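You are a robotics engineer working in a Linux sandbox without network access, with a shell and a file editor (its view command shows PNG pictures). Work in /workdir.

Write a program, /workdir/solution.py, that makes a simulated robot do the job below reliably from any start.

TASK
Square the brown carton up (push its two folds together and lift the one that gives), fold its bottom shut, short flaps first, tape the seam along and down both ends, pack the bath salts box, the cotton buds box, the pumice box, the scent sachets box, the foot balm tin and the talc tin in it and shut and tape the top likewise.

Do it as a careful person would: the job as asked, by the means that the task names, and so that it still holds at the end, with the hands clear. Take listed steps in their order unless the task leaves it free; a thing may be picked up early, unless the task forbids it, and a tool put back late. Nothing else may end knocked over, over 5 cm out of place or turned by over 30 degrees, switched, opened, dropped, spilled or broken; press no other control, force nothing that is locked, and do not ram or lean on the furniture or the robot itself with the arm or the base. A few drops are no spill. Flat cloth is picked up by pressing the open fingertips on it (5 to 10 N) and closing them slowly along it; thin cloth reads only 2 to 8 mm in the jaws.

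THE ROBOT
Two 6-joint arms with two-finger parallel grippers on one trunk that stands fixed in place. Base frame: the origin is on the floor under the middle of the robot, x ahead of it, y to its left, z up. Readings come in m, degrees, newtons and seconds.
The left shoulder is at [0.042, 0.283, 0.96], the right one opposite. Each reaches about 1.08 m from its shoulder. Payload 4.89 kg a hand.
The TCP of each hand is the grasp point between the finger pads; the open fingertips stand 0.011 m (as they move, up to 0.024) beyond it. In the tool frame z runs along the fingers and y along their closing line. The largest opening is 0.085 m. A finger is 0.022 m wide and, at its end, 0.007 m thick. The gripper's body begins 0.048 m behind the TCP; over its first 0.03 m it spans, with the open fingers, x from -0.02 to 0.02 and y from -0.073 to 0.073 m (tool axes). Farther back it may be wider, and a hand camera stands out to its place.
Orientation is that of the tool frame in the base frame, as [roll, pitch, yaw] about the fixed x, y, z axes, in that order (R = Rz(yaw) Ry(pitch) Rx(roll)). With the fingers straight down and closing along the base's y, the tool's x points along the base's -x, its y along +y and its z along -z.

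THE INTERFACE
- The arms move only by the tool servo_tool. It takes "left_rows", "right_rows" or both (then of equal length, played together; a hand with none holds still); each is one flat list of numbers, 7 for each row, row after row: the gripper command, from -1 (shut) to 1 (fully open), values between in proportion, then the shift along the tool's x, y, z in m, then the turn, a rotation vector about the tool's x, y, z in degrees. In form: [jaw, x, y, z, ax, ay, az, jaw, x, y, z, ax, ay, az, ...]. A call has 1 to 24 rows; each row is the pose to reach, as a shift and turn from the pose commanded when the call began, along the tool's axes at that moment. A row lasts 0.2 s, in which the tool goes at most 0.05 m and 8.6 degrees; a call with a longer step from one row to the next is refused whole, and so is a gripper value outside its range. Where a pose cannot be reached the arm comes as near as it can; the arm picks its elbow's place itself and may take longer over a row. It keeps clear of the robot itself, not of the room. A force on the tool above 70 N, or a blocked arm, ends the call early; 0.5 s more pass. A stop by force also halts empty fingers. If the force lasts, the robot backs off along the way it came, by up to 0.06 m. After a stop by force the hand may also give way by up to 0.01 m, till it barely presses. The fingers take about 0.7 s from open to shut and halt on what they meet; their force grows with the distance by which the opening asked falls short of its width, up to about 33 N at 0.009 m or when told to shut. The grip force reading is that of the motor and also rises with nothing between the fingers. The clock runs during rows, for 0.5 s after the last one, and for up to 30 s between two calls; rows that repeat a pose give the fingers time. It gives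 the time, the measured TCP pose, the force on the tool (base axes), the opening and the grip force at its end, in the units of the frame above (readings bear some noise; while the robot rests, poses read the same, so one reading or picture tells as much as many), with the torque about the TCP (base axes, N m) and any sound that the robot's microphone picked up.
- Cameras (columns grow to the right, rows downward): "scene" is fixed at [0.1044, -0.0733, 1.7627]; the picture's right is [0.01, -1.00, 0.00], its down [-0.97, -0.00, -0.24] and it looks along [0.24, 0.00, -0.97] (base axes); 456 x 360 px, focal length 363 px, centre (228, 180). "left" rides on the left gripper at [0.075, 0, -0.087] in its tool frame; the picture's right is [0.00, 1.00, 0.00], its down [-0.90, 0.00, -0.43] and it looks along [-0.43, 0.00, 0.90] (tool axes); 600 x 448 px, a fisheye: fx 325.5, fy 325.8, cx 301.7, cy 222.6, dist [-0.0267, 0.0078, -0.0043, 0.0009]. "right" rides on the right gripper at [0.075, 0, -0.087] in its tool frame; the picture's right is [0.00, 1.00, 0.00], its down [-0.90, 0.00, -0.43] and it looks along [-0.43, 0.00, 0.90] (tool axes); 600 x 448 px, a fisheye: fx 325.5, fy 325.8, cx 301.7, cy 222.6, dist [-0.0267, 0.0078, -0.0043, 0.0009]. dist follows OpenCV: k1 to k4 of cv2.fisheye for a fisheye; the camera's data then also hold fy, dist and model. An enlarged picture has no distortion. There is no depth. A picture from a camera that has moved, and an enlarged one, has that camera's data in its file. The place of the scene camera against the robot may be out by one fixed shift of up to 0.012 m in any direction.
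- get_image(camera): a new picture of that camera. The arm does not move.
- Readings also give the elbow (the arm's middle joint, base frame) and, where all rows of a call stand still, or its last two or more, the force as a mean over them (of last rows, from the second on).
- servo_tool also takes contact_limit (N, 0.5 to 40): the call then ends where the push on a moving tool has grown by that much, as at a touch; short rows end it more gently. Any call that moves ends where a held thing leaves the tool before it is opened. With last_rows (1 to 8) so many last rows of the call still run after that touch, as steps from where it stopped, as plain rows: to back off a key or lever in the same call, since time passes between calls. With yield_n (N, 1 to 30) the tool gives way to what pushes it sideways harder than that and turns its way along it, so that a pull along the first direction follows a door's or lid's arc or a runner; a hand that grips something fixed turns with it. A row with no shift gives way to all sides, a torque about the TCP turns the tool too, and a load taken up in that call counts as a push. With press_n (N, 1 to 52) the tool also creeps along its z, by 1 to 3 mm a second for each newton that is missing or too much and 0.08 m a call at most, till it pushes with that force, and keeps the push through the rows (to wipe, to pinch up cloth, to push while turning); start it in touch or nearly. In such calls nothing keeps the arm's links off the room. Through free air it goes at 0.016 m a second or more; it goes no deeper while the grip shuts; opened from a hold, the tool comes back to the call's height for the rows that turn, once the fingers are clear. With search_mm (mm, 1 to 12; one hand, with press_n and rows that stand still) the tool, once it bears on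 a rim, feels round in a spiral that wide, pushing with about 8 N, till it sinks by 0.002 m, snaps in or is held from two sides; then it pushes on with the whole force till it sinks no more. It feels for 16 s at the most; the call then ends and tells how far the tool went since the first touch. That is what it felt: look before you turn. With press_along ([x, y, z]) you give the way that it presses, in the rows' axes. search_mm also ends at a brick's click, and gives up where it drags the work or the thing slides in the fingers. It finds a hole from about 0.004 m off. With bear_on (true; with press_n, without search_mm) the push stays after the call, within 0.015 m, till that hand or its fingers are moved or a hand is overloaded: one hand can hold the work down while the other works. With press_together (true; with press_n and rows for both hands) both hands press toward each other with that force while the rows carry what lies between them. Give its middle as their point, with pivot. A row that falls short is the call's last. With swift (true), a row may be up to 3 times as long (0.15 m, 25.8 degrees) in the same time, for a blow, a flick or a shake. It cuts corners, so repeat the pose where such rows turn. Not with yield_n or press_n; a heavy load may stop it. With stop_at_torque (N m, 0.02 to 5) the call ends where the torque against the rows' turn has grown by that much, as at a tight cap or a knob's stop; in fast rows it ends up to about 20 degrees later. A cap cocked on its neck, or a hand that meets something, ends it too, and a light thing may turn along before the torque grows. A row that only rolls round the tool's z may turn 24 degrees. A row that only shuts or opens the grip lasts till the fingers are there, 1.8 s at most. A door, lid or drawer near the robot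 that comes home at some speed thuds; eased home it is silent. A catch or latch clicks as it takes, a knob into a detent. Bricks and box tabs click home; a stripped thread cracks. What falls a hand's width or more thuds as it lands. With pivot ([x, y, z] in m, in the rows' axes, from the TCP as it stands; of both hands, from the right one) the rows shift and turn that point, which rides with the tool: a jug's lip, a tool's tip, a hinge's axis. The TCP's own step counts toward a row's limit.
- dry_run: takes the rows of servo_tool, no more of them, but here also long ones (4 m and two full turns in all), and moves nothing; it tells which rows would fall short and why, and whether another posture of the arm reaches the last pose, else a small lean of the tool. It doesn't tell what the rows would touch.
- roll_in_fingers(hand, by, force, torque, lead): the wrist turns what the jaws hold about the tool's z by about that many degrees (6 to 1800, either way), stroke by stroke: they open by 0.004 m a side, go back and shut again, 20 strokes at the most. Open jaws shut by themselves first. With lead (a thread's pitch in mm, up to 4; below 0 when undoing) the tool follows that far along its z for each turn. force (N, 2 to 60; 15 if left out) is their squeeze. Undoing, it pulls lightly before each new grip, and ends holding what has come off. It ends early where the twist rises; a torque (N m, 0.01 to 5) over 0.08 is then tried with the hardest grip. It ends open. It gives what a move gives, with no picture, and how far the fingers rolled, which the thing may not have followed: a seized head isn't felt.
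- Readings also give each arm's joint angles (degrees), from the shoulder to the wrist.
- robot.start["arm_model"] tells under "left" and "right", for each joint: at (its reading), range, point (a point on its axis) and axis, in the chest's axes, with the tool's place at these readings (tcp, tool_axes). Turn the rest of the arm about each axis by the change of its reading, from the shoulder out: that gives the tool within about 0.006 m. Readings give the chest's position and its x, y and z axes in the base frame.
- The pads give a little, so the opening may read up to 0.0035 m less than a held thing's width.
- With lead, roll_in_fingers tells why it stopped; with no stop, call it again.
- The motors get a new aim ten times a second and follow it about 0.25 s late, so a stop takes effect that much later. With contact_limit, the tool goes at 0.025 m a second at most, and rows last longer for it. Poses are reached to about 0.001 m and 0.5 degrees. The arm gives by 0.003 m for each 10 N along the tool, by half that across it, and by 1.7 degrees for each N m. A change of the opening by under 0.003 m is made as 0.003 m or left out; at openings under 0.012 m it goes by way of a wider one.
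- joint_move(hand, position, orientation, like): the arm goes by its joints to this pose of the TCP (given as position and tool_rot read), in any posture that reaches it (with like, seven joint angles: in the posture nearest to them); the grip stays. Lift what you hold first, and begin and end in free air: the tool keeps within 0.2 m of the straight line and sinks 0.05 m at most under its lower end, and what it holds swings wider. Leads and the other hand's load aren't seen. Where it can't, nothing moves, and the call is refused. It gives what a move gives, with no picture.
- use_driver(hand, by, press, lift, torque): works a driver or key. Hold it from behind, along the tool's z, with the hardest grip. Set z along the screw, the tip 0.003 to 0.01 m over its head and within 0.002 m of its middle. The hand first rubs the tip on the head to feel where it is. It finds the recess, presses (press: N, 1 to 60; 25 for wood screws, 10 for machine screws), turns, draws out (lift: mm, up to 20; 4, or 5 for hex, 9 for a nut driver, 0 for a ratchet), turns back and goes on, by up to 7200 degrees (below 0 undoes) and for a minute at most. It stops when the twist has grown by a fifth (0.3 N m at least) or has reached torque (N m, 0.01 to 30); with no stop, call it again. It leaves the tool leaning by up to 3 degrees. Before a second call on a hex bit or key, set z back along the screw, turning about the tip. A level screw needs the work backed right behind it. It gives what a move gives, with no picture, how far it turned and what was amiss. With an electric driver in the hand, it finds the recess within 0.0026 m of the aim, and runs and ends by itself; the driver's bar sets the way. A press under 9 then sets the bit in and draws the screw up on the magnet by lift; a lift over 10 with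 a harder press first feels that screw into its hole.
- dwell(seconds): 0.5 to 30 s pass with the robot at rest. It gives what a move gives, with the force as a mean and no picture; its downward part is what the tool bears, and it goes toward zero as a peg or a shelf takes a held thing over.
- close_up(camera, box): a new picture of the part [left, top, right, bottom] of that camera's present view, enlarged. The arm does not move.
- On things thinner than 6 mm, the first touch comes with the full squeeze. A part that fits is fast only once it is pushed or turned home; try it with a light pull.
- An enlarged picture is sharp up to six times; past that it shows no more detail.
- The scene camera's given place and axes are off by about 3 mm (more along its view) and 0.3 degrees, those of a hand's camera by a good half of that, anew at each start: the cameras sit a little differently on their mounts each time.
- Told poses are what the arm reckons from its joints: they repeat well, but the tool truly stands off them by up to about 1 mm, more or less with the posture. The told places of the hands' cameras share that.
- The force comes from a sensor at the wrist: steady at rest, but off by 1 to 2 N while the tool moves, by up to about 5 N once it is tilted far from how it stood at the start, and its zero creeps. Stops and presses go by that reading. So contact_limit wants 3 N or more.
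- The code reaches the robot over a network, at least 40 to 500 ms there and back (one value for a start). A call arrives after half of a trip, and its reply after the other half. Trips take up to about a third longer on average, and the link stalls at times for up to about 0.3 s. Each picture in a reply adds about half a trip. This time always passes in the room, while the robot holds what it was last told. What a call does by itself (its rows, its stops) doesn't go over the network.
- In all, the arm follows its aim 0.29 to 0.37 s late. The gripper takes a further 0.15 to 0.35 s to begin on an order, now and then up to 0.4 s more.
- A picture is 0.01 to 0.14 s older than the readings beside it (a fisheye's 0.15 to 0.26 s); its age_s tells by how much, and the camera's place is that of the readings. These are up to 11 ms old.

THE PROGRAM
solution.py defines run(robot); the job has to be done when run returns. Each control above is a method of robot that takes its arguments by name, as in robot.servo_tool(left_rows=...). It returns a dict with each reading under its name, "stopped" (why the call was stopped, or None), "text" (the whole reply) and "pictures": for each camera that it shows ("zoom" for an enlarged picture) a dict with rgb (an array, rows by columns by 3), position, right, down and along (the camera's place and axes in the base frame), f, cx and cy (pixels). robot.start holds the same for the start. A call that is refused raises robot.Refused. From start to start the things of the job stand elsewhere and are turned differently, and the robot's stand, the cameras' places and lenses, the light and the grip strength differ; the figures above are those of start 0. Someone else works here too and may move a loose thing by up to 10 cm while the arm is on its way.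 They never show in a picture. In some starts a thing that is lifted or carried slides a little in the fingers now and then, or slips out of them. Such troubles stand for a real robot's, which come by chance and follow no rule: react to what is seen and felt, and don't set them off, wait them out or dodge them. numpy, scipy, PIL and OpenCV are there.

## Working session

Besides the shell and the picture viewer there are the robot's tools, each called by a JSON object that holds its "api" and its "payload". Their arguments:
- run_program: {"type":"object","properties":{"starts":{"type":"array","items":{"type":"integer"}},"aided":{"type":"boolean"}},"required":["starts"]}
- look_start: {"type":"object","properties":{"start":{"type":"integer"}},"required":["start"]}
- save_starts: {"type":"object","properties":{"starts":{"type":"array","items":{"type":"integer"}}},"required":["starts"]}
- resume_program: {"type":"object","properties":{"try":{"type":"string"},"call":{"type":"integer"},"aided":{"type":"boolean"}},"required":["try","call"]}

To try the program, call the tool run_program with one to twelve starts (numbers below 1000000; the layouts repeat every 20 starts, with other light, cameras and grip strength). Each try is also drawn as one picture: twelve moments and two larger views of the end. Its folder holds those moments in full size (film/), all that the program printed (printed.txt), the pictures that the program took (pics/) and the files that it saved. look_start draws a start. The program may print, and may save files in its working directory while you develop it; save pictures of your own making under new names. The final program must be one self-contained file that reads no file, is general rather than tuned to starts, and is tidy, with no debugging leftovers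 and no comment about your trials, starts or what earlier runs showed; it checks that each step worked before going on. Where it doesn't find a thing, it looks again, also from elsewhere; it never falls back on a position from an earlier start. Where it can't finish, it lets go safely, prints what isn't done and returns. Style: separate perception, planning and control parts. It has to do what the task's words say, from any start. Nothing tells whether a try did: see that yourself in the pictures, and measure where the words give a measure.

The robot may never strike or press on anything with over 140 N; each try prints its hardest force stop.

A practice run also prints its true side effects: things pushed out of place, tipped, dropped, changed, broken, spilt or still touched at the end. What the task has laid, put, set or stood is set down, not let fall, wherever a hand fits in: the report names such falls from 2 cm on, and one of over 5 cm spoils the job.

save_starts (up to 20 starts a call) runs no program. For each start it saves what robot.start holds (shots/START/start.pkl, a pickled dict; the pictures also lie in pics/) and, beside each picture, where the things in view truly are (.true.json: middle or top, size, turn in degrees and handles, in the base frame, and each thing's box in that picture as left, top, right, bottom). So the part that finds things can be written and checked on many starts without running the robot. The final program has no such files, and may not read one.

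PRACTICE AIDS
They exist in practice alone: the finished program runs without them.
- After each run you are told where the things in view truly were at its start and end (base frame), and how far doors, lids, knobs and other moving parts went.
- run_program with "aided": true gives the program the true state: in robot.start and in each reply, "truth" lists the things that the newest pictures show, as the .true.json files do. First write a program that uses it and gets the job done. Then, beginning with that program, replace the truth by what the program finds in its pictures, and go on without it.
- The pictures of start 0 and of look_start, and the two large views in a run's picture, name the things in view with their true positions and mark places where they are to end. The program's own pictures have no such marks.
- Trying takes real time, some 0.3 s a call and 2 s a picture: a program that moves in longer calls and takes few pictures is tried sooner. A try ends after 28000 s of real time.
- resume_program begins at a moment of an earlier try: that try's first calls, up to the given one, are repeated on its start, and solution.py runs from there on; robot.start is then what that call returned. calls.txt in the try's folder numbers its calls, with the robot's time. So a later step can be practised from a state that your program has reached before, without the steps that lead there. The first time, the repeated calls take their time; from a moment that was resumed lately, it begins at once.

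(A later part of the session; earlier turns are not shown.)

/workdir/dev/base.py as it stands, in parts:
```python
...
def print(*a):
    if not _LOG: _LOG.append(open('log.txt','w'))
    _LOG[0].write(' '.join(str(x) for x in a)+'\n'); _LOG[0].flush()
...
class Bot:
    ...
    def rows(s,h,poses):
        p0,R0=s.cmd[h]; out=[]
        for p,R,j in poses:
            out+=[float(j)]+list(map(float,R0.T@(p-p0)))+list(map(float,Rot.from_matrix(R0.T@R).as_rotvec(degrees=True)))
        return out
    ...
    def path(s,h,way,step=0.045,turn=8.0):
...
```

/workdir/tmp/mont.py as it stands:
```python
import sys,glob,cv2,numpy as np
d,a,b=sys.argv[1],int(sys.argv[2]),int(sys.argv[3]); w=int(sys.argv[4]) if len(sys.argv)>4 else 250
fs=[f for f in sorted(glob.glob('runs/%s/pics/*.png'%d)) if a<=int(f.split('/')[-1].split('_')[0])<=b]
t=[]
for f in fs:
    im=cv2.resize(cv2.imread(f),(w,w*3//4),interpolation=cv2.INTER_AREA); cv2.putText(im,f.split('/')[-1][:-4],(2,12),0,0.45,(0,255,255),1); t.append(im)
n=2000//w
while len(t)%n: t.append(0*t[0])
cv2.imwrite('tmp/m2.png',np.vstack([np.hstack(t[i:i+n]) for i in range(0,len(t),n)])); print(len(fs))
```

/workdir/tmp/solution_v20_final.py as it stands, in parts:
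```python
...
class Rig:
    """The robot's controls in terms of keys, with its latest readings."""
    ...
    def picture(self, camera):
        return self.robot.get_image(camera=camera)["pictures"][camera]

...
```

View /workdir/tmp/m2.png

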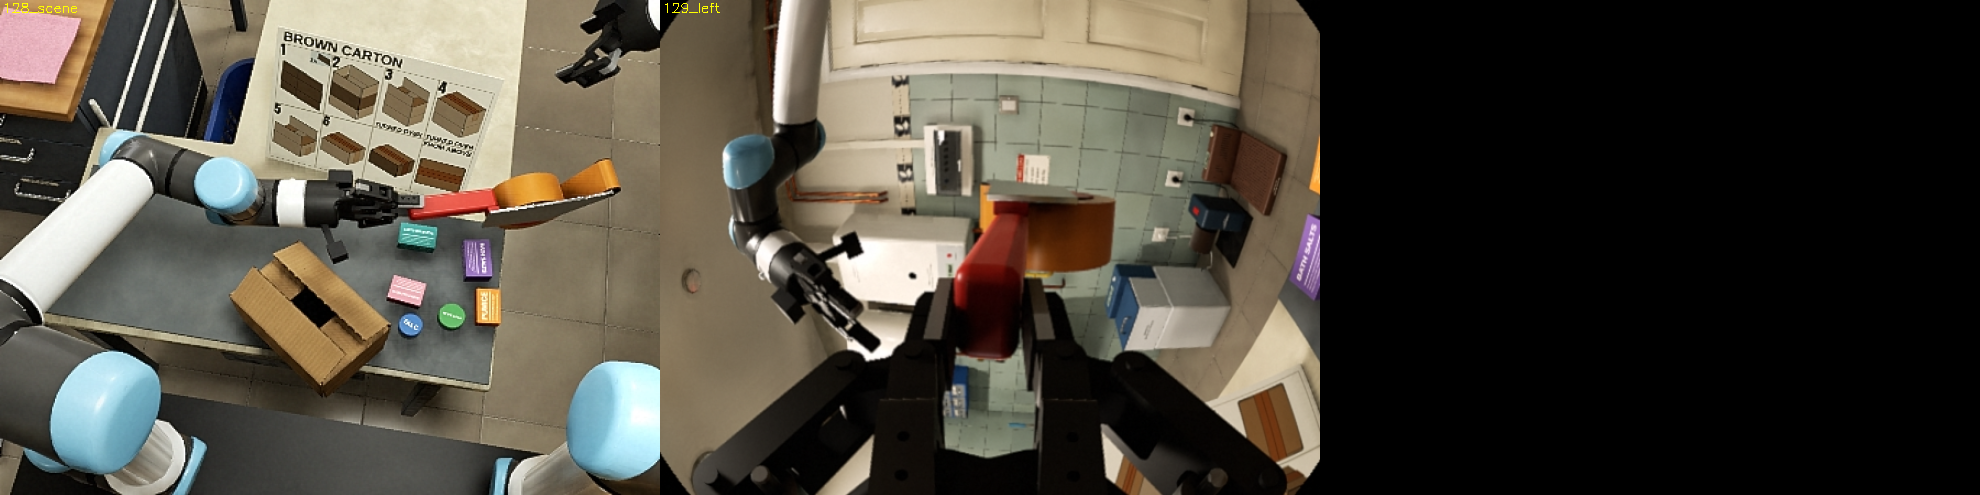

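```bash
cd /workdir && cat build.py | head -90; grep -n "GUN_TIP" solution.py; sed -n 1005,1053p solution.py; sed -n 2047,2092p solution.py
```

```text
#!/usr/bin/env python3
"""build.py final | build.py [from=RUN:STEP,RUN:STEP] [last=N] [halt=0/1] [extra=file]"""
import sys,glob,base64,pickle,py_compile
src=''.join(open(f).read() for f in sorted(glob.glob('src/s[1-8]_*.py')))
if sys.argv[1:]!=['final']:
    a=dict(x.split('=') for x in sys.argv[1:]); states=[(0,0,None)]
    for f in a['from'].split(',') if 'from' in a else []:
        run,first=f.split(':'); d,=glob.glob('runs/%03d_*'%int(run)) if '_' not in run else ['runs/'+run]
        raw=open(f'{d}/state{first}.pkl','rb').read(); call=pickle.loads(raw)[-1]
        t=[float(l.split()[1]) for l in open(d+'/calls.txt') if l.split()[0]==str(call)][0]
        states.append((t,int(first),base64.b64encode(raw).decode())); print('resume',d,'call',call)
    src+='\nLAST, HALT, STATES = %s, %s, %r\n'%(a.get('last',99),a.get('halt',0),states)+open('dev/wrap.py').read()
    if 'extra' in a: src+=open(a['extra']).read()
open('solution.py','w').write(src); py_compile.compile('solution.py')
1000:STROKE_BEND, GUN_TIP = -1, 65
1039:        tipped = placed(*(GUN_GRIP - share * back * X), share * yaw) @ turned(X, -share * GUN_TIP) @ pose(-GUN_GRIP)
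1468:            gaps[0] = np.minimum(gaps[0], PLENTY + 0.3 * (cos(GUN_TIP - 3) - np.abs(arms[0].tools[:, 2, 2])))
GUN_BALLS = np.array([(x, GUN_GRIP[1], 0, 0.017) for x in np.linspace(-0.14, -0.04, 5)]
                     + [(*(GUN_ROLL + 0.028 * (X * cos(a) + Y * sin(a))), 0.032) for a in range(0, 360, 60)]
                     + [(0.1, -0.03, 0, 0.03), (0.128, -0.04, 0, 0.029)])

# The roller's way: along, height, slope. Round a corner it goes clear, as it would catch in the creases.
FIRST_WALL = [(-WALL_AT, height, START_SLOPE) for height in (-LEG - 0.003, 0.005 - LEG, -0.028, -0.005)]
FIRST_CORNER = stages((0, -WALL_AT - 0.004, -0.003, START_SLOPE), (2, -WALL_AT - 0.003, 0.012, 54),
                      (2, 0.005 - WALL_AT, 0.021, 60), (2, TOP_START, TOP_AT + 0.007, TOP_SLOPE))
EARLY_SEAM = stages((0, TOP_START, TOP_AT, TOP_SLOPE), (2, HAND_OVER, TOP_AT, TOP_SLOPE))
LATE_SEAM = stages((0, HAND_OVER, TOP_AT, TOP_SLOPE), (6, 0.092, TOP_AT, 74), (1, TOP_END, TOP_AT, LATE_SLOPE))
SECOND_CORNER = stages((0, 0.109, TOP_AT + 0.004, 78), (4, 0.121, TOP_AT + 0.002, 105),
                       (4, WALL_AT + 0.006, 0.005, 130), (4, WALL_AT + 0.006, WALL_TOP, END_SLOPE))
SECOND_WALL = stages((0, WALL_AT, WALL_TOP, END_SLOPE), (2, WALL_AT, -LEG, END_SLOPE))
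TEARING = stages((0, WALL_AT + 0.005, -LEG, END_SLOPE), (4, WALL_AT + 0.03, -LEG, 135), (5, WALL_AT + 0.08, 0.03, 125))


def gun_in_hand(lean):
    """The gun's frame in the axes of a hand that took its handle, leaning toward the handle's end."""
    back, side = leaning(-X, lean)
    return np.linalg.inv(fingertips(GUN_GRIP - finger_length(0) * back, back, side, 0).tool)


def gun_hand_spaces(frame):
    """Where the hand goes to take the gun, and to tip it over if it stands on edge."""
    over = [] if upright(frame) else [placed(*apply(frame, [HANDLE])[0], yaw_of(frame)) @ pose(0.1 * Z)]
    return [Box(middle, np.array([0.085, 0.072, 0.13])) for middle in [frame @ pose(GUN_GRIP + (-0.03, 0, 0.1))] + over]


def gun_options(in_hand, frame):
    """For a gun that rests in a frame, given in that frame: ready, at the handle, tipped, lifted.

    The pads cannot hold the gun level by its handle, so it is tipped on its rim before it leaves the board.
    """
    def row(opening, height=0.0, share=0.0, yaw=0, back=0.0):
        tipped = placed(*(GUN_GRIP - share * back * X), share * yaw) @ turned(X, -share * GUN_TIP) @ pose(-GUN_GRIP)
        height += max(0.0, -GUN_LEVEL - apply(tipped, [GUN_RIM])[0, 2])
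        return {"left": Key(pose(height * Z) @ tipped @ np.linalg.inv(in_hand), opening)}

    if upright(frame):
        ways = ((0, 0), (25, 0), (25, 0.06), (50, 0), (50, 0.06), (25, 0.11), (50, 0.09), (70, 0.06), (50, 0.15),
                (-40, 0), (100, 0), (-80, 0))
        ends = [[[row(0.0, 0.0, share, *way) for share in np.linspace(0, 1, 16)], [row(0.0, 0.07, 1, *way)]]
                for way in ways]
    else:
        ends = [[[row(0.0)], [{"left": moved(row(0.0)["left"], 0.07 * frame[2, :3])}]]]
    return [Option([[row(0.055, 0.07)], [row(0.055)], *end], {"left": bend}, None, carried(in_hand, GUN_BALLS))
            for bend in (1, -1) for end in ends]


    def pick_option(self, frame, options, *handled, own=None):
        """The best option, given that the hands may come near the things that are handled."""
        option, room = choose(frame, options, self.scene.boxes(*handled), own)
        if room <= 0:
            raise Setback("the arms have no room")
        return option

    def approach(self, option, frame):
        """Travel to an option's first row, with an idle hand out of the way. Gives its phases in the base frame."""
        openings = {hand: key.opening for hand, key in option.phases[0][0].items()}
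        goals = {**dict.fromkeys(HANDS, PARKED), **first_joints(option, frame)}
        self.rig.travel(goals, self.scene.boxes(), openings, self.scene.board)
        return [within(frame, phase) for phase in option.phases]

    def come_beside(self, rows):
        if self.rig.play(rows, step=0.005, rest=2, touch=8):
            raise Setback("something is in the way beside the carton")
        self.scene.confirm_carton()

    def forces(self):
        return {hand: self.rig.force(hand) for hand in HANDS}

    def squeeze(self, free):
        """How hard the hands push toward each other, given what they read in free air."""
        inward = unit(self.rig.tool("right")[:3, 3] - self.rig.tool("left")[:3, 3])
        return np.mean([SIDE[hand] * (free[hand] - self.rig.force(hand)) @ inward for hand in HANDS])

    def take_up(self, name, hand, load, put_back):
        del self.scene.frames[name]
        self.held = Held(name, hand, put_back)
        self.rig.loads[hand], self.rig.on_edge = load, name == GUN

    def let_go(self, opening):
        hand, self.held = self.held.hand, None
        self.rig.loads[hand], self.rig.on_edge = None, False
        self.rig.grip(hand, opening)

    def put_down(self, opening, rise):
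        """Lower what is held till it is felt to stand, let go and rise."""
        rig, hand = self.rig, self.held.hand
        rig.play([{hand: moved(rig.aim[hand], -2 * HOVER * Z)}], step=0.002, touch=3.5)
        self.let_go(opening)
        rig.play([{hand: moved(rig.aim[hand], rise * Z)}], step=0.02)

    # ---- What the coming steps need
```

```bash
cd /workdir && cat dev/wrap.py | head -80; cat > tmp/x165.py <<'E'

_follow = Rig.follow
def follow(self, path, openings):
    if not self.on_edge:
        return _follow(self, path, openings)
    import pickle
    pickle.dump(path, open("path.pkl", "wb"))
    play = self.play
    def pieces(rows, **k):
        print("part", len(rows))
        for i in range(0, len(rows), 2):
            play(rows[i:i + 2], step=k["step"])
            r = self.reading
            print(r["time_s"], r["left_position"], r["left_tool_rot"], r["left_joint angles"], r["left_ft_force"], r["left_wrist_torque"])
            self.picture("scene")
    self.play = pieces
    print("ok", _follow(self, path, openings))
    print(np.round(path[::4, 0]))
    raise KeyboardInterrupt
Rig.follow = follow
_run = run
def run(robot):
    try:
        _run(robot)
    except KeyboardInterrupt:
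        pass
E
./build.py last=5 extra=tmp/x165.py
```

```text
# ---- development wrapper
import pickle, base64, sys, time, traceback, json
np.set_printoptions(precision=1, suppress=True, linewidth=200)
_log = open("log.txt", "w")
_job = None
def log(*a):
    _log.write("%d %.0f " % (Spy.calls, Spy.time) + " ".join(str(x) for x in a) + "\n"); _log.flush()
def mm(v): return np.round(np.asarray(v) * 1e3, 1)
class Spy:
    calls, time, truth, last = 0, 0, {}, None
    def __init__(s, robot): s.robot, s.start, s.Refused = robot, robot.start, robot.Refused
    def __getattr__(s, name):
        def call(**kw):
            r = getattr(s.robot, name)(**kw); Spy.calls += 1; Spy.time = r.get("time_s", Spy.time); Spy.last = r
            for t in r.get("truth") or []: Spy.truth[t["name"]] = dict(t, call=Spy.calls)
            for l in r["text"].split("\n"):
                if not l.startswith(("left_", "right_", "time_s", "chest", "left joints", "right joints", "stops so far", "taken", "hardest press", "heard: rip")) or "snap" in l: log("  MSG", l[:230])
            return r
        return call
def caller():
    return "/".join(f.name for f in traceback.extract_stack()[:-2] if f.name not in ("_run_module_as_main", "_run_code", "run", "attempt", "<lambda>", "<module>", "_attempt", "_w", "<genexpr>"))[-45:]
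_play = Rig.play
def play(self, rows, step=ROW_SHIFT, rest=0, touch=None):
    try: return _play(self, rows, step, rest, touch)
    finally:
        c = caller()
        if "follow" not in c:
            log(c, *["%s z%.0f e%.1f F%s T%s o%.1f g%.0f" % (h[0], self.tool(h)[2, 3] * 1e3, apart(self.tool(h), self.aim[h].tool)[0] * 1e3, self.force(h), np.round(np.array(self.reading[h + "_wrist_torque"]) * 10, 1), self.opening(h) * 1e3, self.reading[h + "_grasp_force"]) for h in HANDS if any(h in r for r in rows)])
Rig.play = play
_bear = Rig.bear
def bear(self, h, force):
    _bear(self, h, force); log(caller(), "bear z%.0f F%s T%s" % (self.tool(h)[2, 3] * 1e3, self.force(h), np.round(np.array(self.reading[h + "_wrist_torque"]) * 10, 1)))
Rig.bear = bear
_follow = Rig.follow
def follow(self, path, openings):
    ok = _follow(self, path, openings)
    cross = [h for i, h in enumerate(HANDS) if path[:, i, 4].min() * path[:, i, 4].max() < 0]
    if not ok: log("  joints", np.array([self.joints(h) for h in HANDS]).ravel())
    if cross or not ok: log("  route", "ok" if ok else "OFF", "crossing", cross, np.array([self.joints(h) for h in HANDS]).ravel() - path[-1].ravel())
    return ok
Rig.follow = follow
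_view = Rig.picture
def view(self, camera):
    v = _view(self, camera); sc = _job.scene; board = sc.board
    pickle.dump(dict(picture=Spy.last["pictures"][camera], balls=np.concatenate([self.arm(h).balls[0] for h in HANDS]), board=board, truth=Spy.last.get("truth"), who=caller(),
                     carton=tuple(sc.carton) if sc.carton else None, frames=dict(sc.frames), packed=list(_job.packed)), open("v%04d.pkl" % Spy.calls, "wb"))
    return v
Rig.picture = view
def true_carton():
    T = {k: v for k, v in Spy.truth.items() if v["call"] >= Spy.calls - 1}; g = lambda n: np.array(T["brown carton" + n]["centre"]) if "brown carton" + n in T else None
    s = ""
    for a, b in ((" left wall", " right wall"), ("", " back wall")):
        if g(a) is not None and g(b) is not None: d = g(a) - g(b); s += " c%s dir %.1f" % (mm((g(a) + g(b)) / 2), np.degrees(np.arctan2(d[1], d[0])))
    return s + " " + " ".join("%s=%.0f" % ("".join({"back": "k", "bottom": "B"}.get(w, w[0]) for w in k.split()[2:]), v["now"]) for k, v in sorted(T.items()) if "now" in v and k.startswith("brown"))
def described(name, frame):
    t = Spy.truth.get("red tape gun" if name == GUN else name)
    s = "%s %s %.1f" % (name, mm(frame[:2, 3]), yaw_of(frame))
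    return s + (" err %s %.1f" % (mm(frame[:2, 3] - t["centre"][:2]), (yaw_of(frame) - t["yaw"] + 90) % 180 - 90) if t else "")
def spy_on(name, say):
    inner = globals()[name]
    def _w(*a, **k):
        t0 = time.process_time(); r = inner(*a, **k); s = say(r, *a)
        if s: log(name, s, "(%.1fs)" % (time.process_time() - t0))
        return r
    globals()[name] = _w
spy_on("find_carton", lambda r, v, c, *a: "sup %.2f merit %.2f %s yaw %.1f skew %.1f roll %d %s %s moved %s | %s" % (r.support, r.merit, mm(r.thing[:2]), r.thing.yaw, r.thing.skew, c.roll, np.int32(c.top), np.int32(c.bottom), mm(np.subtract(r.thing[:2], c[:2])), true_carton()))
spy_on("search", lambda r, v, b, n, *a: "sup %.2f merit %.2f up %.2f %s" % (r.support, r.merit, r.thing[2, 2], described(n, r.thing)))
spy_on("plan_carry", lambda r, *a: "None" if not r[1] else "%.0f %s %.0f roll %d %s" % (r[0] * 1e3, mm(r[1][:2]), r[1].yaw, r[1].roll, np.int32(list(r[2].values())).tolist()))
spy_on("plan_packing", lambda r, n, *a: "take_good" in caller() and "%s %s room %.0f lean %.0f" % (n, list(r[0].bends), r[2] * 1e3, np.degrees(np.arcsin(-r[0].style.tool[0, 2]))))
_slide = Gauge.slide
def slide(self, view):
    r = _slide(self, view); t = Spy.truth.get("red tape gun"); s = ""
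    if t and t["call"] >= Spy.calls - 1:
        c, h = apply(np.linalg.inv(_job.rig.tool("left") @ _job.gun_grip), [t["centre"], t["handles"][0]]); s = "true du %.1f dw %.1f" % (c[0] * 1e3, 1e3 * (c[2] + (c[2] - h[2]) * 1.5))
    a, b = apply(r, [GUN_GRIP, GUN_ROLLER]) - [GUN_GRIP, GUN_ROLLER]
    log("gauge du %.1f dw %.1f %s" % (a[0] * 1e3, b[2] * 1e3, s))
    return r
Gauge.slide = slide
```

{"api": "run_program", "payload": {"starts": [165]}}

```text
start 165: the program crashed; ended at 1 s after 1 calls; force stops 0; side effects: none; picture: runs/091_start165/film.png
truly, at the start (base frame, m): brown carton middle [0.444, 0.254, 0.75], turned -90.0 degrees; bath salts box middle [0.525, -0.189, 0.766], turned -170.0 degrees; brown carton inside top [0.4, 0.255, 0.826], turned -90.0 degrees; cotton buds box middle [0.557, -0.069, 0.764], turned -90.0 degrees; pumice box middle [0.43, -0.219, 0.762], turned 6.0 degrees; scent sachets box middle [0.437, -0.064, 0.763], turned 82.0 degrees; foot balm tin middle [0.399, -0.153, 0.763], turned 80.0 degrees; talc tin middle [0.367, -0.079, 0.767], turned -113.0 degrees; brown carton right top flap middle [0.528, 0.069, 0.752], turned to -0.0 degrees (shut 90.0, open 0.0); carton leaflet middle [0.771, 0.047, 0.873], turned -97.0 degrees; brown carton back top flap middle [0.532, 0.104, 0.759], turned to 0.0 degrees (shut 90.0, open 0.0); brown carton right wall middle [0.443, 0.069, 0.752], turned to 2.0 degrees (shut 90.0, open 0.0); brown carton back wall middle [0.443, 0.105, 0.759], turned to 178.0 degrees (shut 90.0, open 0.0); red tape gun middle [0.458, 0.516, 0.777], turned -2.0 degrees; brown carton right bottom flap middle [0.358, 0.07, 0.752], turned to -0.0 degrees (shut 90.0, open 0.0);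 brown carton left top flap middle [0.53, 0.289, 0.756], turned to 0.0 degrees (shut 90.0, open 0.0)
truly, at the end (base frame, m): brown carton middle [0.444, 0.254, 0.75], turned -90.0 degrees; bath salts box middle [0.525, -0.189, 0.766], turned -170.0 degrees; brown carton inside top [0.4, 0.255, 0.826], turned -90.0 degrees; cotton buds box middle [0.557, -0.069, 0.764], turned -90.0 degrees; pumice box middle [0.43, -0.219, 0.762], turned 6.0 degrees; scent sachets box middle [0.437, -0.064, 0.763], turned 82.0 degrees; foot balm tin middle [0.399, -0.153, 0.763], turned 80.0 degrees; talc tin middle [0.367, -0.079, 0.767], turned -113.0 degrees; carton leaflet middle [0.771, 0.047, 0.873], turned -97.0 degrees; red tape gun middle [0.458, 0.516, 0.777], turned -2.0 degrees; brown carton back top flap middle [0.532, 0.104, 0.759], turned to 0.0 degrees (shut 90.0, open 0.0); brown carton back wall middle [0.443, 0.105, 0.759], turned to 178.0 degrees (shut 90.0, open 0.0); brown carton left top flap middle [0.53, 0.289, 0.756], turned to 0.0 degrees (shut 90.0, open 0.0); brown carton front top flap middle [0.533, 0.254, 0.75], turned to 0.0 degrees (shut 90.0, open 0.0)
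truly, parts that move: brown carton right top flap turns from 90 (shut) to 0 (open) degrees: -0 at the start, -0 to -0 on the way, -0 at the end; brown carton back top flap turns from 90 (shut) to 0 (open) degrees: 0 at the start, 0 to 0 on the way, 0 at the end; brown carton right wall turns from 90 (shut) to 0 (open) degrees: 2 at the start, 2 to 2 on the way, 2 at the end; brown carton back wall turns from 90 (shut) to 0 (open) degrees: 178 at the start, 178 to 178 on the way, 178 at the end; brown carton right bottom flap turns from 90 (shut) to 0 (open) degrees: -0 at the start, -0 to -0 on the way, -0 at the end; brown carton left top flap turns from 90 (shut) to 0 (open) degrees: 0 at the start, 0 to 0 on the way, 0 at the end; brown carton front top flap turns from 90 (shut) to 0 (open) degrees: 0 at the start, 0 to 0 on the way, 0 at the end
Traceback (most recent call last):
  File "solution.py", line 2630, in run
    _run(robot)
    ~~~~^^^^^^^
  File "solution.py", line 2597, in run
    try: _job.run()
         ~~~~~~~~^^
  File "solution.py", line 1961, in run
    trouble = self.attempt(step)
  File "solution.py", line 2592, in attempt
    return _attempt(self, step)
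  File "solution.py", line 1979, in attempt
    return step()
  File "solution.py", line 2139, in survey
    self.scene.survey()
    ~~~~~~~~~~~~~~~~~^^
  File "solution.py", line 1791, in survey
    self.rig.travel(dict.fromkeys(HANDS, PARKED), self.boxes())
    ~~~~~~~~~~~~~~~^^^^^^^^^^^^^^^^^^^^^^^^^^^^^^^^^^^^^^^^^^^^
  File "solution.py", line 1642, in travel
    if self.follow(path, {hand: openings[hand] for hand in goals}):
       ~~~~~~~~~~~^^^^^^^^^^^^^^^^^^^^^^^^^^^^^^^^^^^^^^^^^^^^^^^^
  File "solution.py", line 2611, in follow
    return _follow(self, path, openings)
  File "solution.py", line 2515, in follow
    ok = _follow(self, path, openings)
  File "solution.py", line 2515, in follow
    ok = _follow(self, path, openings)
  File "solution.py", line 2515, in follow
    ok = _follow(self, path, openings)
RecursionError: maximum recursion depth exceeded
```

```bash
cd /workdir && sed -i 's/_follow/_follow2/g; s/_run\b/_run2/g' tmp/x165.py && ./build.py last=5 extra=tmp/x165.py
```

```text
(no output)
```

{"api": "run_program", "payload": {"starts": [165]}}

```text
start 165: the program ran to its end; ended at 392 s after 184 calls; force stops 0; side effects: tape gun is still touched; picture: runs/092_start165/film.png
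truly, at the start (base frame, m): brown carton middle [0.444, 0.254, 0.75], turned -90.0 degrees; bath salts box middle [0.525, -0.189, 0.766], turned -170.0 degrees; brown carton inside top [0.4, 0.255, 0.826], turned -90.0 degrees; cotton buds box middle [0.557, -0.069, 0.764], turned -90.0 degrees; pumice box middle [0.43, -0.219, 0.762], turned 6.0 degrees; scent sachets box middle [0.437, -0.064, 0.763], turned 82.0 degrees; foot balm tin middle [0.399, -0.153, 0.763], turned 80.0 degrees; talc tin middle [0.367, -0.079, 0.767], turned -113.0 degrees; brown carton right top flap middle [0.528, 0.069, 0.752], turned to -0.0 degrees (shut 90.0, open 0.0); carton leaflet middle [0.771, 0.047, 0.873], turned -97.0 degrees; brown carton back top flap middle [0.532, 0.104, 0.759], turned to 0.0 degrees (shut 90.0, open 0.0); brown carton right wall middle [0.443, 0.069, 0.752], turned to 2.0 degrees (shut 90.0, open 0.0); brown carton back wall middle [0.443, 0.105, 0.759], turned to 178.0 degrees (shut 90.0, open 0.0); red tape gun middle [0.458, 0.516, 0.777], turned -2.0 degrees; brown carton right bottom flap middle [0.358, 0.07, 0.752], turned to -0.0 degrees (shut 90.0, open 0.0); brown carton left top flap middle [0.53, 0.289, 0.756], turned to 0.0 degrees (shut 90.0, open 0.0)
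truly, at the end (base frame, m): brown carton middle [0.411, 0.258, 0.874], turned -112.0 degrees; bath salts box middle [0.525, -0.189, 0.766], turned -170.0 degrees; brown carton inside top [0.482, 0.23, 0.919], turned -112.0 degrees; cotton buds box middle [0.557, -0.069, 0.764], turned -90.0 degrees; pumice box middle [0.43, -0.219, 0.762], turned 6.0 degrees; foot balm tin middle [0.399, -0.153, 0.763], turned 80.0 degrees; talc tin middle [0.367, -0.079, 0.767], turned -113.0 degrees; red tape gun middle [0.375, -0.04, 0.935], turned 68.0 degrees; brown carton left bottom flap middle [0.508, 0.296, 0.922], turned to 88.5 degrees (shut 90.0, open 0.0); brown carton front bottom flap middle [0.438, 0.248, 0.95], turned to 49.9 degrees (shut 90.0, open 0.0); brown carton back bottom flap middle [0.525, 0.207, 0.95], turned to 49.3 degrees (shut 90.0, open 0.0); brown carton left wall middle [0.523, 0.331, 0.874], turned to 88.1 degrees (shut 90.0, open 0.0); brown carton right bottom flap middle [0.455, 0.159, 0.922], turned to 88.4 degrees (shut 90.0, open 0.0); brown carton back wall middle [0.552, 0.196, 0.874], turned to 91.9 degrees (shut 90.0, open 0.0); brown carton right wall middle [0.44, 0.124, 0.874], turned to 88.1 degrees (shut 90.0, open 0.0); brown carton left top flap middle [0.523, 0.331, 0.79], turned to 0.0 degrees (shut 90.0, open 0.0)
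truly, parts that move: brown carton right top flap turns from 90 (shut) to 0 (open) degrees: -0 at the start, -0 to -0 on the way, -0 at the end; brown carton back top flap turns from 90 (shut) to 0 (open) degrees: 0 at the start, -2.1 to 0.4 on the way, -0.6 at the end; brown carton right wall turns from 90 (shut) to 0 (open) degrees: 2 at the start, 2 to 127 on the way, 88.1 at the end; brown carton back wall turns from 90 (shut) to 0 (open) degrees: 178 at the start, 53 to 178 on the way, 91.9 at the end; brown carton right bottom flap turns from 90 (shut) to 0 (open) degrees: -0 at the start, -0 to 136.2 on the way, 88.4 at the end; brown carton left top flap turns from 90 (shut) to 0 (open) degrees: 0 at the start, 0 to 0 on the way, 0 at the end; brown carton front top flap turns from 90 (shut) to 0 (open) degrees: 0 at the start, 0 to 1.6 on the way, 1.6 at the end; brown carton left wall turns from 90 (shut) to 0 (open) degrees: 2 at the start, 2 to 127 on the way, 88.1 at the end
5] [8.3, 7.7, -4.1] [0.12, 0.15, -1.35]
part 20
379.6 [0.5409, 0.0471, 1.1493] [-82.7, -11.6, -165.3] [1.1, 3.5, 0.0, 112.7, 49.2, -18.7, -56.3] [8.1, 8.8, -4.2] [0.18, 0.08, -1.43]
380.7 [0.5375, 0.0173, 1.1458] [-79.9, -16.0, -162.7] [6.3, 4.3, 0.0, 113.9, 49.1, -28.0, -55.1] [8.9, 8.2, -3.8] [0.28, 0.0, -1.54]
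381.8 [0.5278, -0.0208, 1.1344] [-76.8, -22.6, -158.8] [14.0, 5.6, 0.0, 115.9, 49.9, -41.9, -53.0] [9.0, 8.3, -3.8] [0.34, -0.05, -1.63]
383.2 [0.5103, -0.0518, 1.1182] [-74.9, -29.1, -154.6] [21.9, 6.9, 0.0, 117.7, 50.6, -55.8, -50.9] [7.8, 8.8, -4.0] [0.35, -0.07, -1.59]
384.5 [0.4908, -0.0704, 1.0997] [-74.1, -34.7, -150.7] [28.4, 8.1, 0.0, 119.4, 51.5, -67.5, -48.7] [7.8, 8.8, -3.6] [0.39, -0.08, -1.59]
385.6 [0.472, -0.0809, 1.0832] [-74.8, -38.8, -147.0] [33.5, 8.8, 0.0, 120.5, 51.5, -76.5, -47.3] [7.6, 8.4, -3.4] [0.36, -0.02, -1.57]
386.8 [0.4569, -0.0843, 1.0633] [-76.8, -42.2, -141.0] [38.3, 10.0, 0.0, 121.1, 50.8, -86.3, -46.4] [7.9, 8.3, -3.3] [0.33, 0.0, -1.59]
387.9 [0.4393, -0.0843, 1.0421] [-79.5, -45.3, -134.4] [43.3, 11.3, 0.0, 121.6, 50.3, -96.4, -45.0] [7.2, 8.2, -3.7] [0.23, 0.01, -1.54]
389.2 [0.4182, -0.0788, 1.0204] [-83.0, -46.8, -126.9] [48.1, 12.4, 0.0, 122.2, 49.6, -106.3, -44.4] [6.7, 8.5, -3.6] [0.16, 0.05, -1.54]
390.3 [0.3949, -0.0699, 1.0001] [-86.6, -47.9, -119.5] [52.9, 13.5, 0.0, 122.6, 48.7, -116.0, -43.2] [5.7, 7.7, -3.4] [0.11, 0.1, -1.37]
part 2
391.5 [0.3686, -0.0559, 0.9802] [-89.5, -47.6, -112.1] [58.0, 14.9, 0.0, 123.2, 48.5, -126.2, -42.7] [5.6, 7.4, -3.5] [0.03, 0.09, -1.32]
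ok True
[[ -56.   17.  118.   73.   62.  -76.]
 [ -52.   15.  116.   68.   55.  -76.]
 [ -47.   13.  115.   63.   48.  -76.]
 [ -43.   11.  113.   58.   40.  -77.]
 [ -40.   10.  110.   51.   33.  -74.]
 [ -36.    9.  110.   50.   28.  -70.]
 [ -30.    6.  109.   49.   25.  -68.]
 [ -25.    2.  108.   48.   22.  -65.]
 [ -20.   -0.  108.   47.   18.  -62.]
 [ -14.    1.  109.   48.    9.  -61.]
 [  -9.    2.  110.   48.   -1.  -59.]
 [  -4.    2.  111.   48.  -10.  -58.]
 [   1.    3.  113.   49.  -19.  -56.]
 [   6.    4.  114.   49.  -28.  -55.]
 [  11.    5.  115.   50.  -37.  -53.]
 [  17.    6.  116.   50.  -47.  -52.]
 [  22.    7.  118.   50.  -56.  -50.]
 [  27.    8.  119.   51.  -65.  -49.]
 [  32.    8.  120.   51.  -74.  -47.]
 [  37.   10.  121.   51.  -84.  -46.]
 [  42.   11.  121.   50.  -94.  -45.]
 [  47.   12.  122.   49. -104.  -44.]
 [  52.   13.  122.   48. -114.  -43.]
 [  57.   14.  123.   48. -124.  -42.]]
```

```bash
cd /workdir && cp tmp/solution_v20_final.py solution.py; head -30 runs/092_start165/printed.txt; tail -42 runs/092_start165/log.txt | cut -c1-200 | head -30; ls runs/092_start165/*.pkl | grep -v "/v0"
```

```text
part 20
367.9 [0.444, 0.4642, 0.9338] [-112.0, 2.4, 179.1] [-51.6, 14.6, 0.0, 116.5, 68.4, 54.8, -76.0] [6.6, 4.9, -4.1] [-0.24, 0.6, -0.81]
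369.1 [0.4724, 0.4286, 0.9676] [-108.7, 3.9, -178.6] [-47.3, 12.7, 0.0, 115.0, 63.3, 47.6, -76.1] [7.6, 6.0, -4.8] [-0.35, 0.59, -1.01]
370.2 [0.4968, 0.3921, 1.0014] [-105.5, 5.5, -176.5] [-43.0, 10.7, 0.0, 113.5, 58.5, 40.5, -76.8] [7.5, 6.2, -4.0] [-0.2, 0.52, -1.06]
371.3 [0.5377, 0.3461, 1.0452] [-99.9, -0.9, -170.0] [-37.0, 9.7, 0.0, 110.7, 51.4, 28.7, -70.6] [7.6, 6.4, -4.2] [-0.17, 0.39, -1.17]
372.5 [0.5361, 0.3005, 1.0759] [-100.3, -0.3, -172.1] [-31.7, 6.2, 0.0, 109.9, 50.3, 25.9, -67.6] [8.0, 6.2, -4.1] [-0.16, 0.44, -1.19]
373.6 [0.5297, 0.2535, 1.1072] [-100.3, 0.6, -174.7] [-26.2, 3.0, 0.0, 108.7, 48.9, 23.1, -65.3] [8.1, 6.4, -4.5] [-0.19, 0.43, -1.17]
374.8 [0.5173, 0.1961, 1.1416] [-98.8, 0.7, -176.1] [-19.6, -0.5, 0.0, 108.2, 47.8, 17.8, -61.9] [8.0, 6.1, -4.6] [-0.16, 0.41, -1.13]
376.0 [0.5287, 0.1548, 1.146] [-94.2, -1.5, -172.9] [-14.4, 0.2, 0.0, 109.8, 49.5, 8.5, -59.3] [8.2, 6.9, -4.4] [-0.09, 0.32, -1.23]
377.3 [0.5364, 0.1156, 1.1493] [-89.8, -4.3, -170.5] [-9.1, 1.4, 0.0, 110.7, 50.2, -0.4, -57.7] [8.2, 7.1, -4.1] [0.02, 0.24, -1.29]
378.4 [0.5398, 0.0798, 1.1504] [-86.1, -7.9, -167.7] [-4.0, 2.6, 0.0, 111.3, 47.8, -9.6, -58.5] [8.3, 7.7, -4.1] [0.12, 0.15, -1.35]
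part 20
379.6 [0.5409, 0.0471, 1.1493] [-82.7, -11.6, -165.3] [1.1, 3.5, 0.0, 112.7, 49.2, -18.7, -56.3] [8.1, 8.8, -4.2] [0.18, 0.08, -1.43]
380.7 [0.5375, 0.0173, 1.1458] [-79.9, -16.0, -162.7] [6.3, 4.3, 0.0, 113.9, 49.1, -28.0, -55.1] [8.9, 8.2, -3.8] [0.28, 0.0, -1.54]
381.8 [0.5278, -0.0208, 1.1344] [-76.8, -22.6, -158.8] [14.0, 5.6, 0.0, 115.9, 49.9, -41.9, -53.0] [9.0, 8.3, -3.8] [0.34, -0.05, -1.63]
383.2 [0.5103, -0.0518, 1.1182] [-74.9, -29.1, -154.6] [21.9, 6.9, 0.0, 117.7, 50.6, -55.8, -50.9] [7.8, 8.8, -4.0] [0.35, -0.07, -1.59]
384.5 [0.4908, -0.0704, 1.0997] [-74.1, -34.7, -150.7] [28.4, 8.1, 0.0, 119.4, 51.5, -67.5, -48.7] [7.8, 8.8, -3.6] [0.39, -0.08, -1.59]
385.6 [0.472, -0.0809, 1.0832] [-74.8, -38.8, -147.0] [33.5, 8.8, 0.0, 120.5, 51.5, -76.5, -47.3] [7.6, 8.4, -3.4] [0.36, -0.02, -1.57]
386.8 [0.4569, -0.0843, 1.0633] [-76.8, -42.2, -141.0] [38.3, 10.0, 0.0, 121.1, 50.8, -86.3, -46.4] [7.9, 8.3, -3.3] [0.33, 0.0, -1.59]
387.9 [0.4393, -0.0843, 1.0421] [-79.5, -45.3, -134.4] [43.3, 11.3, 0.0, 121.6, 50.3, -96.4, -45.0] [7.2, 8.2, -3.7] [0.23, 0.01, -1.54]
389.2 [0.4182, -0.0788, 1.0204] [-83.0, -46.8, -126.9] [48.1, 12.4, 0.0, 122.2, 49.6, -106.3, -44.4] [6.7, 8.5, -3.6] [0.16, 0.05, -1.54]
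390.3 [0.3949, -0.0699, 1.0001] [-86.6, -47.9, -119.5] [52.9, 13.5, 0.0, 122.6, 48.7, -116.0, -43.2] [5.7, 7.7, -3.4] [0.11, 0.1, -1.37]
part 2
391.5 [0.3686, -0.0559, 0.9802] [-89.5, -47.6, -112.1] [58.0, 14.9, 0.0, 123.2, 48.5, -126.2, -42.7] [5.6, 7.4, -3.5] [0.03, 0.09, -1.32]
ok True
[[ -56.   17.  118.   73.   62.  -76.]
 [ -52.   15.  116.   68.   55.  -76.]
 [ -47.   13.  115.   63.   48.  -76.]
 [ -43.   11.  113.   58.   40.  -77.]
 [ -40.   10.  110.   51.   33.  -74.]
88 237 turn/carry l z878 e4.0 F[ 9.8 13.2  4.1] T[-2.   4.  -1.3] o56.4 g4 r z882 e3.7 F[-4.3 -9.1  4.1] T[-0.2 -0.2  0.6] o56.9 g4
89 238   MSG stopped in row 3 (left hand): the held thing left the tool; the commanded pose is now the measured one
90 239 turn/carry l z876 e0.5 F[ 5.2  1.7 -1.4] T[-1.8  3.9 -0.8] o55.2 g0 r z880 e0.2 F[-0.4  2.9 -1.4] T[-0.5  0.4  0.5] o55.2 g0
91 240 turn/carry l z926 e0.7 F[ 5.1  1.6 -1.1] T[-1.2  3.5 -1. ] o55.2 g0 r z930 e0.5 F[-0.3  2.6 -1.8] T[0.1 0.5 0.4] o55.2 g0
94 243 find_carton sup 0.87 merit 3.11 [485.4 225.8] yaw -111.8 skew 1.2 roll -180 [0 0] [0 0] moved [ 2.3 -2. ] |   (0.1s)
94 243 find_carton sup 0.28 merit -0.27 [430.5 222.5] yaw 251.7 skew 15.2 roll -90 [0 0] [0 0] moved [ 3.1 15.1] |   (0.1s)
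94 243 === STEP 3
98 260 fold_short_flaps/come_beside l z1000 e0.5 F[2.9 0.8 0.5] T[-0.7  3.5 -0.9] o59.2 g0 r z1001 e0.8 F[-0.1  0.1  0. ] T[0.1 0.  0. ] o59.2 g0
101 260 find_carton sup 0.92 merit 4.10 [484.7 227.4] yaw -111.2 skew 0.5 roll -180 [0 0] [0 0] moved [-0.6  1.6] |   (0.1s)
101 260 find_carton sup 0.92 merit 4.10 [484.7 227.4] yaw -111.2 skew 0.5 roll -180 [0 0] [0 0] moved [-0.6  1.6] |   (0.8s)
103 270 fold_short_flaps l z898 e1.8 F[1.5 0.2 4. ] T[-0.6  3.5 -0.2] o59.5 g1 r z898 e1.7 F[-0.3  0.8  2.4] T[-0.1 -0.9  0. ] o59.2 g0
104 273 fold_short_flaps l z1045 e0.8 F[2.5 1.2 0.2] T[-1.2  2.8 -0.9] o59.2 g0 r z1045 e0.8 F[ 0.2 -0.1 -0.9] T[ 1.   0.2 -0.1] o59.2 g0
107 275 find_carton sup 0.82 merit 3.71 [482.7 221.4] yaw -110.5 skew 0.0 roll -180 [0 0] [80  0] moved [-2.7 -4.4] |   (0.1s)
107 275 find_carton sup 0.78 merit 3.54 [482.9 223.7] yaw -111.1 skew 2.5 roll -180 [0 0] [0 0] moved [-2.5 -2.1] |   (0.1s)
107 275 === STEP 4
112 282 find_carton sup 0.67 merit 2.67 [484.8 222.4] yaw -111.9 skew 0.0 roll -180 [0 0] [80  0] moved [2.1 1. ] |   (0.1s)
112 282 find_carton sup 0.66 merit 2.53 [484.9 222.5] yaw -111.9 skew 0.0 roll -180 [0 0] [80  0] moved [2.2 1.1] |   (0.7s)
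113 290 fold_long_flaps l z986 e0.6 F[ 6.8  3.6 -0.2] T[-2.6  4.6 -5.4] o40.0 g0 r z930 e1.1 F[-0.1  1.2  1.8] T[ 0.5 -0.3  0.1] o85.0 g0
114 293 fold_long_flaps l z986 e0.7 F[ 7.9  2.4 -0.2] T[-3.   3.3 -4.7] o3.6 g30
115 296 fold_long_flaps l z947 e0.8 F[ 6.9  3.1 -0.6] T[-1.4  0.1 -2.5] o3.6 g30
116 302 fold_long_flaps r z1001 e0.6 F[-0.3 -0.2 -0.4] T[ 0.3 -0.4  0.1] o40.0 g0
117 306 fold_long_flaps r z972 e4.5 F[ 5.2 -1.6  6.7] T[-0.2 -1.   0. ] o40.8 g3
118 309 fold_long_flaps l z960 e0.7 F[ 6.4  2.3 -1.5] T[-1.8  3.  -2.5] o12.7 g0
119 311 fold_long_flaps r z955 e5.6 F[-0.7 -1.3  9.5] T[-0.6 -0.4  0.8] o41.5 g1
120 314 fold_long_flaps bear z946 F[ 0.7 -2.7 24.1] T[-0.9 -0.1  0.4]
121 316 fold_long_flaps/back_off r z1014 e12.4 F[-0.2 -0.2 -0.8] T[ 0.3  0.  -0.1] o43.9 g0
124 319 find_carton sup 0.84 merit 3.75 [481.4 225.6] yaw -111.7 skew 0.0 roll -180 [0 0] [85 48] moved [-1.3  4.2] |   (0.1s)
124 319 find_carton sup 0.58 merit 1.57 [481.7 225.8] yaw -111.6 skew 0.0 roll -180 [0 0] [80  0] moved [-1.   4.4] |   (0.0s)
124 319 === STEP 5
129 330 near sup 0.90 tape gun [459.7 515.4] -2.9
runs/092_start165/path.pkl
runs/092_start165/state1.pkl
runs/092_start165/state2.pkl
runs/092_start165/state3.pkl
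runs/092_start165/state4.pkl
runs/092_start165/state5.pkl
```

```bash
cd /workdir && cat > solution.py <<'E'
import time
def run(robot):
    r = robot.start
    for i in range(8):
        print(r["time_s"], r["left_position"], r["left_tool_rot"], r["left_joint angles"], r["left_ft_force"], r["left_wrist_torque"], r["left_opening"], r["left_grasp_force"])
        time.sleep(1.2)
        r = robot.get_image(camera="left")
        if "left_position" not in r: r = robot.start
    robot.get_image(camera="scene")
E
```

```text
(no output)
```

{"api": "resume_program", "payload": {"try": "089_start165", "call": 98}}

```text
start 165: the program ran to its end; ended at 257 s after 9 calls; force stops 0; side effects: tape gun is still touched; picture: runs/093_start165/film.png
truly, at the start (base frame, m): brown carton middle [0.444, 0.254, 0.75], turned -90.0 degrees; bath salts box middle [0.525, -0.189, 0.766], turned -170.0 degrees; brown carton inside top [0.4, 0.255, 0.826], turned -90.0 degrees; cotton buds box middle [0.557, -0.069, 0.764], turned -90.0 degrees; pumice box middle [0.43, -0.219, 0.762], turned 6.0 degrees; scent sachets box middle [0.437, -0.064, 0.763], turned 82.0 degrees; foot balm tin middle [0.399, -0.153, 0.763], turned 80.0 degrees; talc tin middle [0.367, -0.079, 0.767], turned -113.0 degrees; brown carton right top flap middle [0.528, 0.069, 0.752], turned to -0.0 degrees (shut 90.0, open 0.0); carton leaflet middle [0.771, 0.047, 0.873], turned -97.0 degrees; brown carton back top flap middle [0.532, 0.104, 0.759], turned to 0.0 degrees (shut 90.0, open 0.0); brown carton right wall middle [0.443, 0.069, 0.752], turned to 2.0 degrees (shut 90.0, open 0.0); brown carton back wall middle [0.443, 0.105, 0.759], turned to 178.0 degrees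 (shut 90.0, open 0.0); red tape gun middle [0.458, 0.516, 0.777], turned -2.0 degrees; brown carton right bottom flap middle [0.358, 0.07, 0.752], turned to -0.0 degrees (shut 90.0, open 0.0); brown carton left top flap middle [0.53, 0.289, 0.756], turned to 0.0 degrees (shut 90.0, open 0.0)
truly, at the end (base frame, m): brown carton middle [0.41, 0.254, 0.874], turned -111.0 degrees; bath salts box middle [0.525, -0.189, 0.766], turned -170.0 degrees; brown carton inside top [0.482, 0.226, 0.919], turned -111.0 degrees; cotton buds box middle [0.557, -0.07, 0.764], turned -90.0 degrees; pumice box middle [0.43, -0.219, 0.762], turned 6.0 degrees; scent sachets box middle [0.437, -0.064, 0.763], turned 82.0 degrees; foot balm tin middle [0.399, -0.153, 0.763], turned 80.0 degrees; talc tin middle [0.367, -0.079, 0.767], turned -113.0 degrees; red tape gun middle [0.458, 0.507, 0.886], turned -2.0 degrees; brown carton left wall middle [0.521, 0.328, 0.874], turned to 87.8 degrees (shut 90.0, open 0.0); brown carton left bottom flap middle [0.506, 0.293, 0.922], turned to 88.6 degrees (shut 90.0, open 0.0); brown carton left top flap middle [0.521, 0.328, 0.79], turned to 0.0 degrees (shut 90.0, open 0.0); brown carton front bottom flap middle [0.438, 0.243, 0.95], turned to 50.0 degrees (shut 90.0, open 0.0); brown carton front top flap middle [0.411, 0.253, 0.786], turned to 1.6 degrees (shut 90.0, open 0.0); brown carton back bottom flap middle [0.525, 0.204, 0.95], turned to 49.3 degrees (shut 90.0, open 0.0); brown carton back wall middle [0.552, 0.193, 0.874], turned to 92.2 degrees (shut 90.0, open 0.0)
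truly, parts that move: brown carton right top flap turns from 90 (shut) to 0 (open) degrees: -0 at the start, -0 to -0 on the way, -0 at the end; brown carton back top flap turns from 90 (shut) to 0 (open) degrees: 0 at the start, -1.2 to 0.6 on the way, -0.5 at the end; brown carton right wall turns from 90 (shut) to 0 (open) degrees: 2 at the start, 2 to 127.1 on the way, 87.8 at the end; brown carton back wall turns from 90 (shut) to 0 (open) degrees: 178 at the start, 52.9 to 178 on the way, 92.2 at the end; brown carton right bottom flap turns from 90 (shut) to 0 (open) degrees: -0 at the start, -0 to 138.1 on the way, 88.6 at the end; brown carton left top flap turns from 90 (shut) to 0 (open) degrees: 0 at the start, 0 to 0 on the way, 0 at the end; brown carton front top flap turns from 90 (shut) to 0 (open) degrees: 0 at the start, 0 to 1.6 on the way, 1.6 at the end; brown carton left wall turns from 90 (shut) to 0 (open) degrees: 2 at the start, 2 to 127.1 on the way, 87.8 at the end
247.0 [0.4131, 0.5007, 0.9011] [-115.2, -0.2, 177.3] [-56.0, 16.9, 0.0, 117.6, 73.3, 62.0, -75.4] [7.2, 3.9, -3.9] [-0.21, 0.67, -0.86] 0.0221 33.9
247.0 [0.4131, 0.5007, 0.9011] [-115.2, -0.2, 177.3] [-56.0, 16.9, 0.0, 117.6, 73.3, 62.0, -75.4] [7.2, 3.9, -3.9] [-0.21, 0.67, -0.86] 0.0221 33.9
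247.0 [0.4131, 0.5007, 0.9011] [-115.2, -0.2, 177.3] [-56.0, 16.9, 0.0, 117.6, 73.3, 62.0, -75.4] [7.2, 3.9, -3.9] [-0.21, 0.67, -0.86] 0.0221 33.9
247.0 [0.4131, 0.5007, 0.9011] [-115.2, -0.2, 177.3] [-56.0, 16.9, 0.0, 117.6, 73.3, 62.0, -75.4] [7.2, 3.9, -3.9] [-0.21, 0.67, -0.86] 0.0221 33.9
247.0 [0.4131, 0.5007, 0.9011] [-115.2, -0.2, 177.3] [-56.0, 16.9, 0.0, 117.6, 73.3, 62.0, -75.4] [7.2, 3.9, -3.9] [-0.21, 0.67, -0.86] 0.0221 33.9
247.0 [0.4131, 0.5007, 0.9011] [-115.2, -0.2, 177.3] [-56.0, 16.9, 0.0, 117.6, 73.3, 62.0, -75.4] [7.2, 3.9, -3.9] [-0.21, 0.67, -0.86] 0.0221 33.9
247.0 [0.4131, 0.5007, 0.9011] [-115.2, -0.2, 177.3] [-56.0, 16.9, 0.0, 117.6, 73.3, 62.0, -75.4] [7.2, 3.9, -3.9] [-0.21, 0.67, -0.86] 0.0221 33.9
247.0 [0.4131, 0.5007, 0.9011] [-115.2, -0.2, 177.3] [-56.0, 16.9, 0.0, 117.6, 73.3, 62.0, -75.4] [7.2, 3.9, -3.9] [-0.21, 0.67, -0.86] 0.0221 33.9
```

```bash
cd /workdir && cp tmp/solution_v20_final.py solution.py && python3 tmp/mont.py 093_start165 0 400 400
```

```text
10
```

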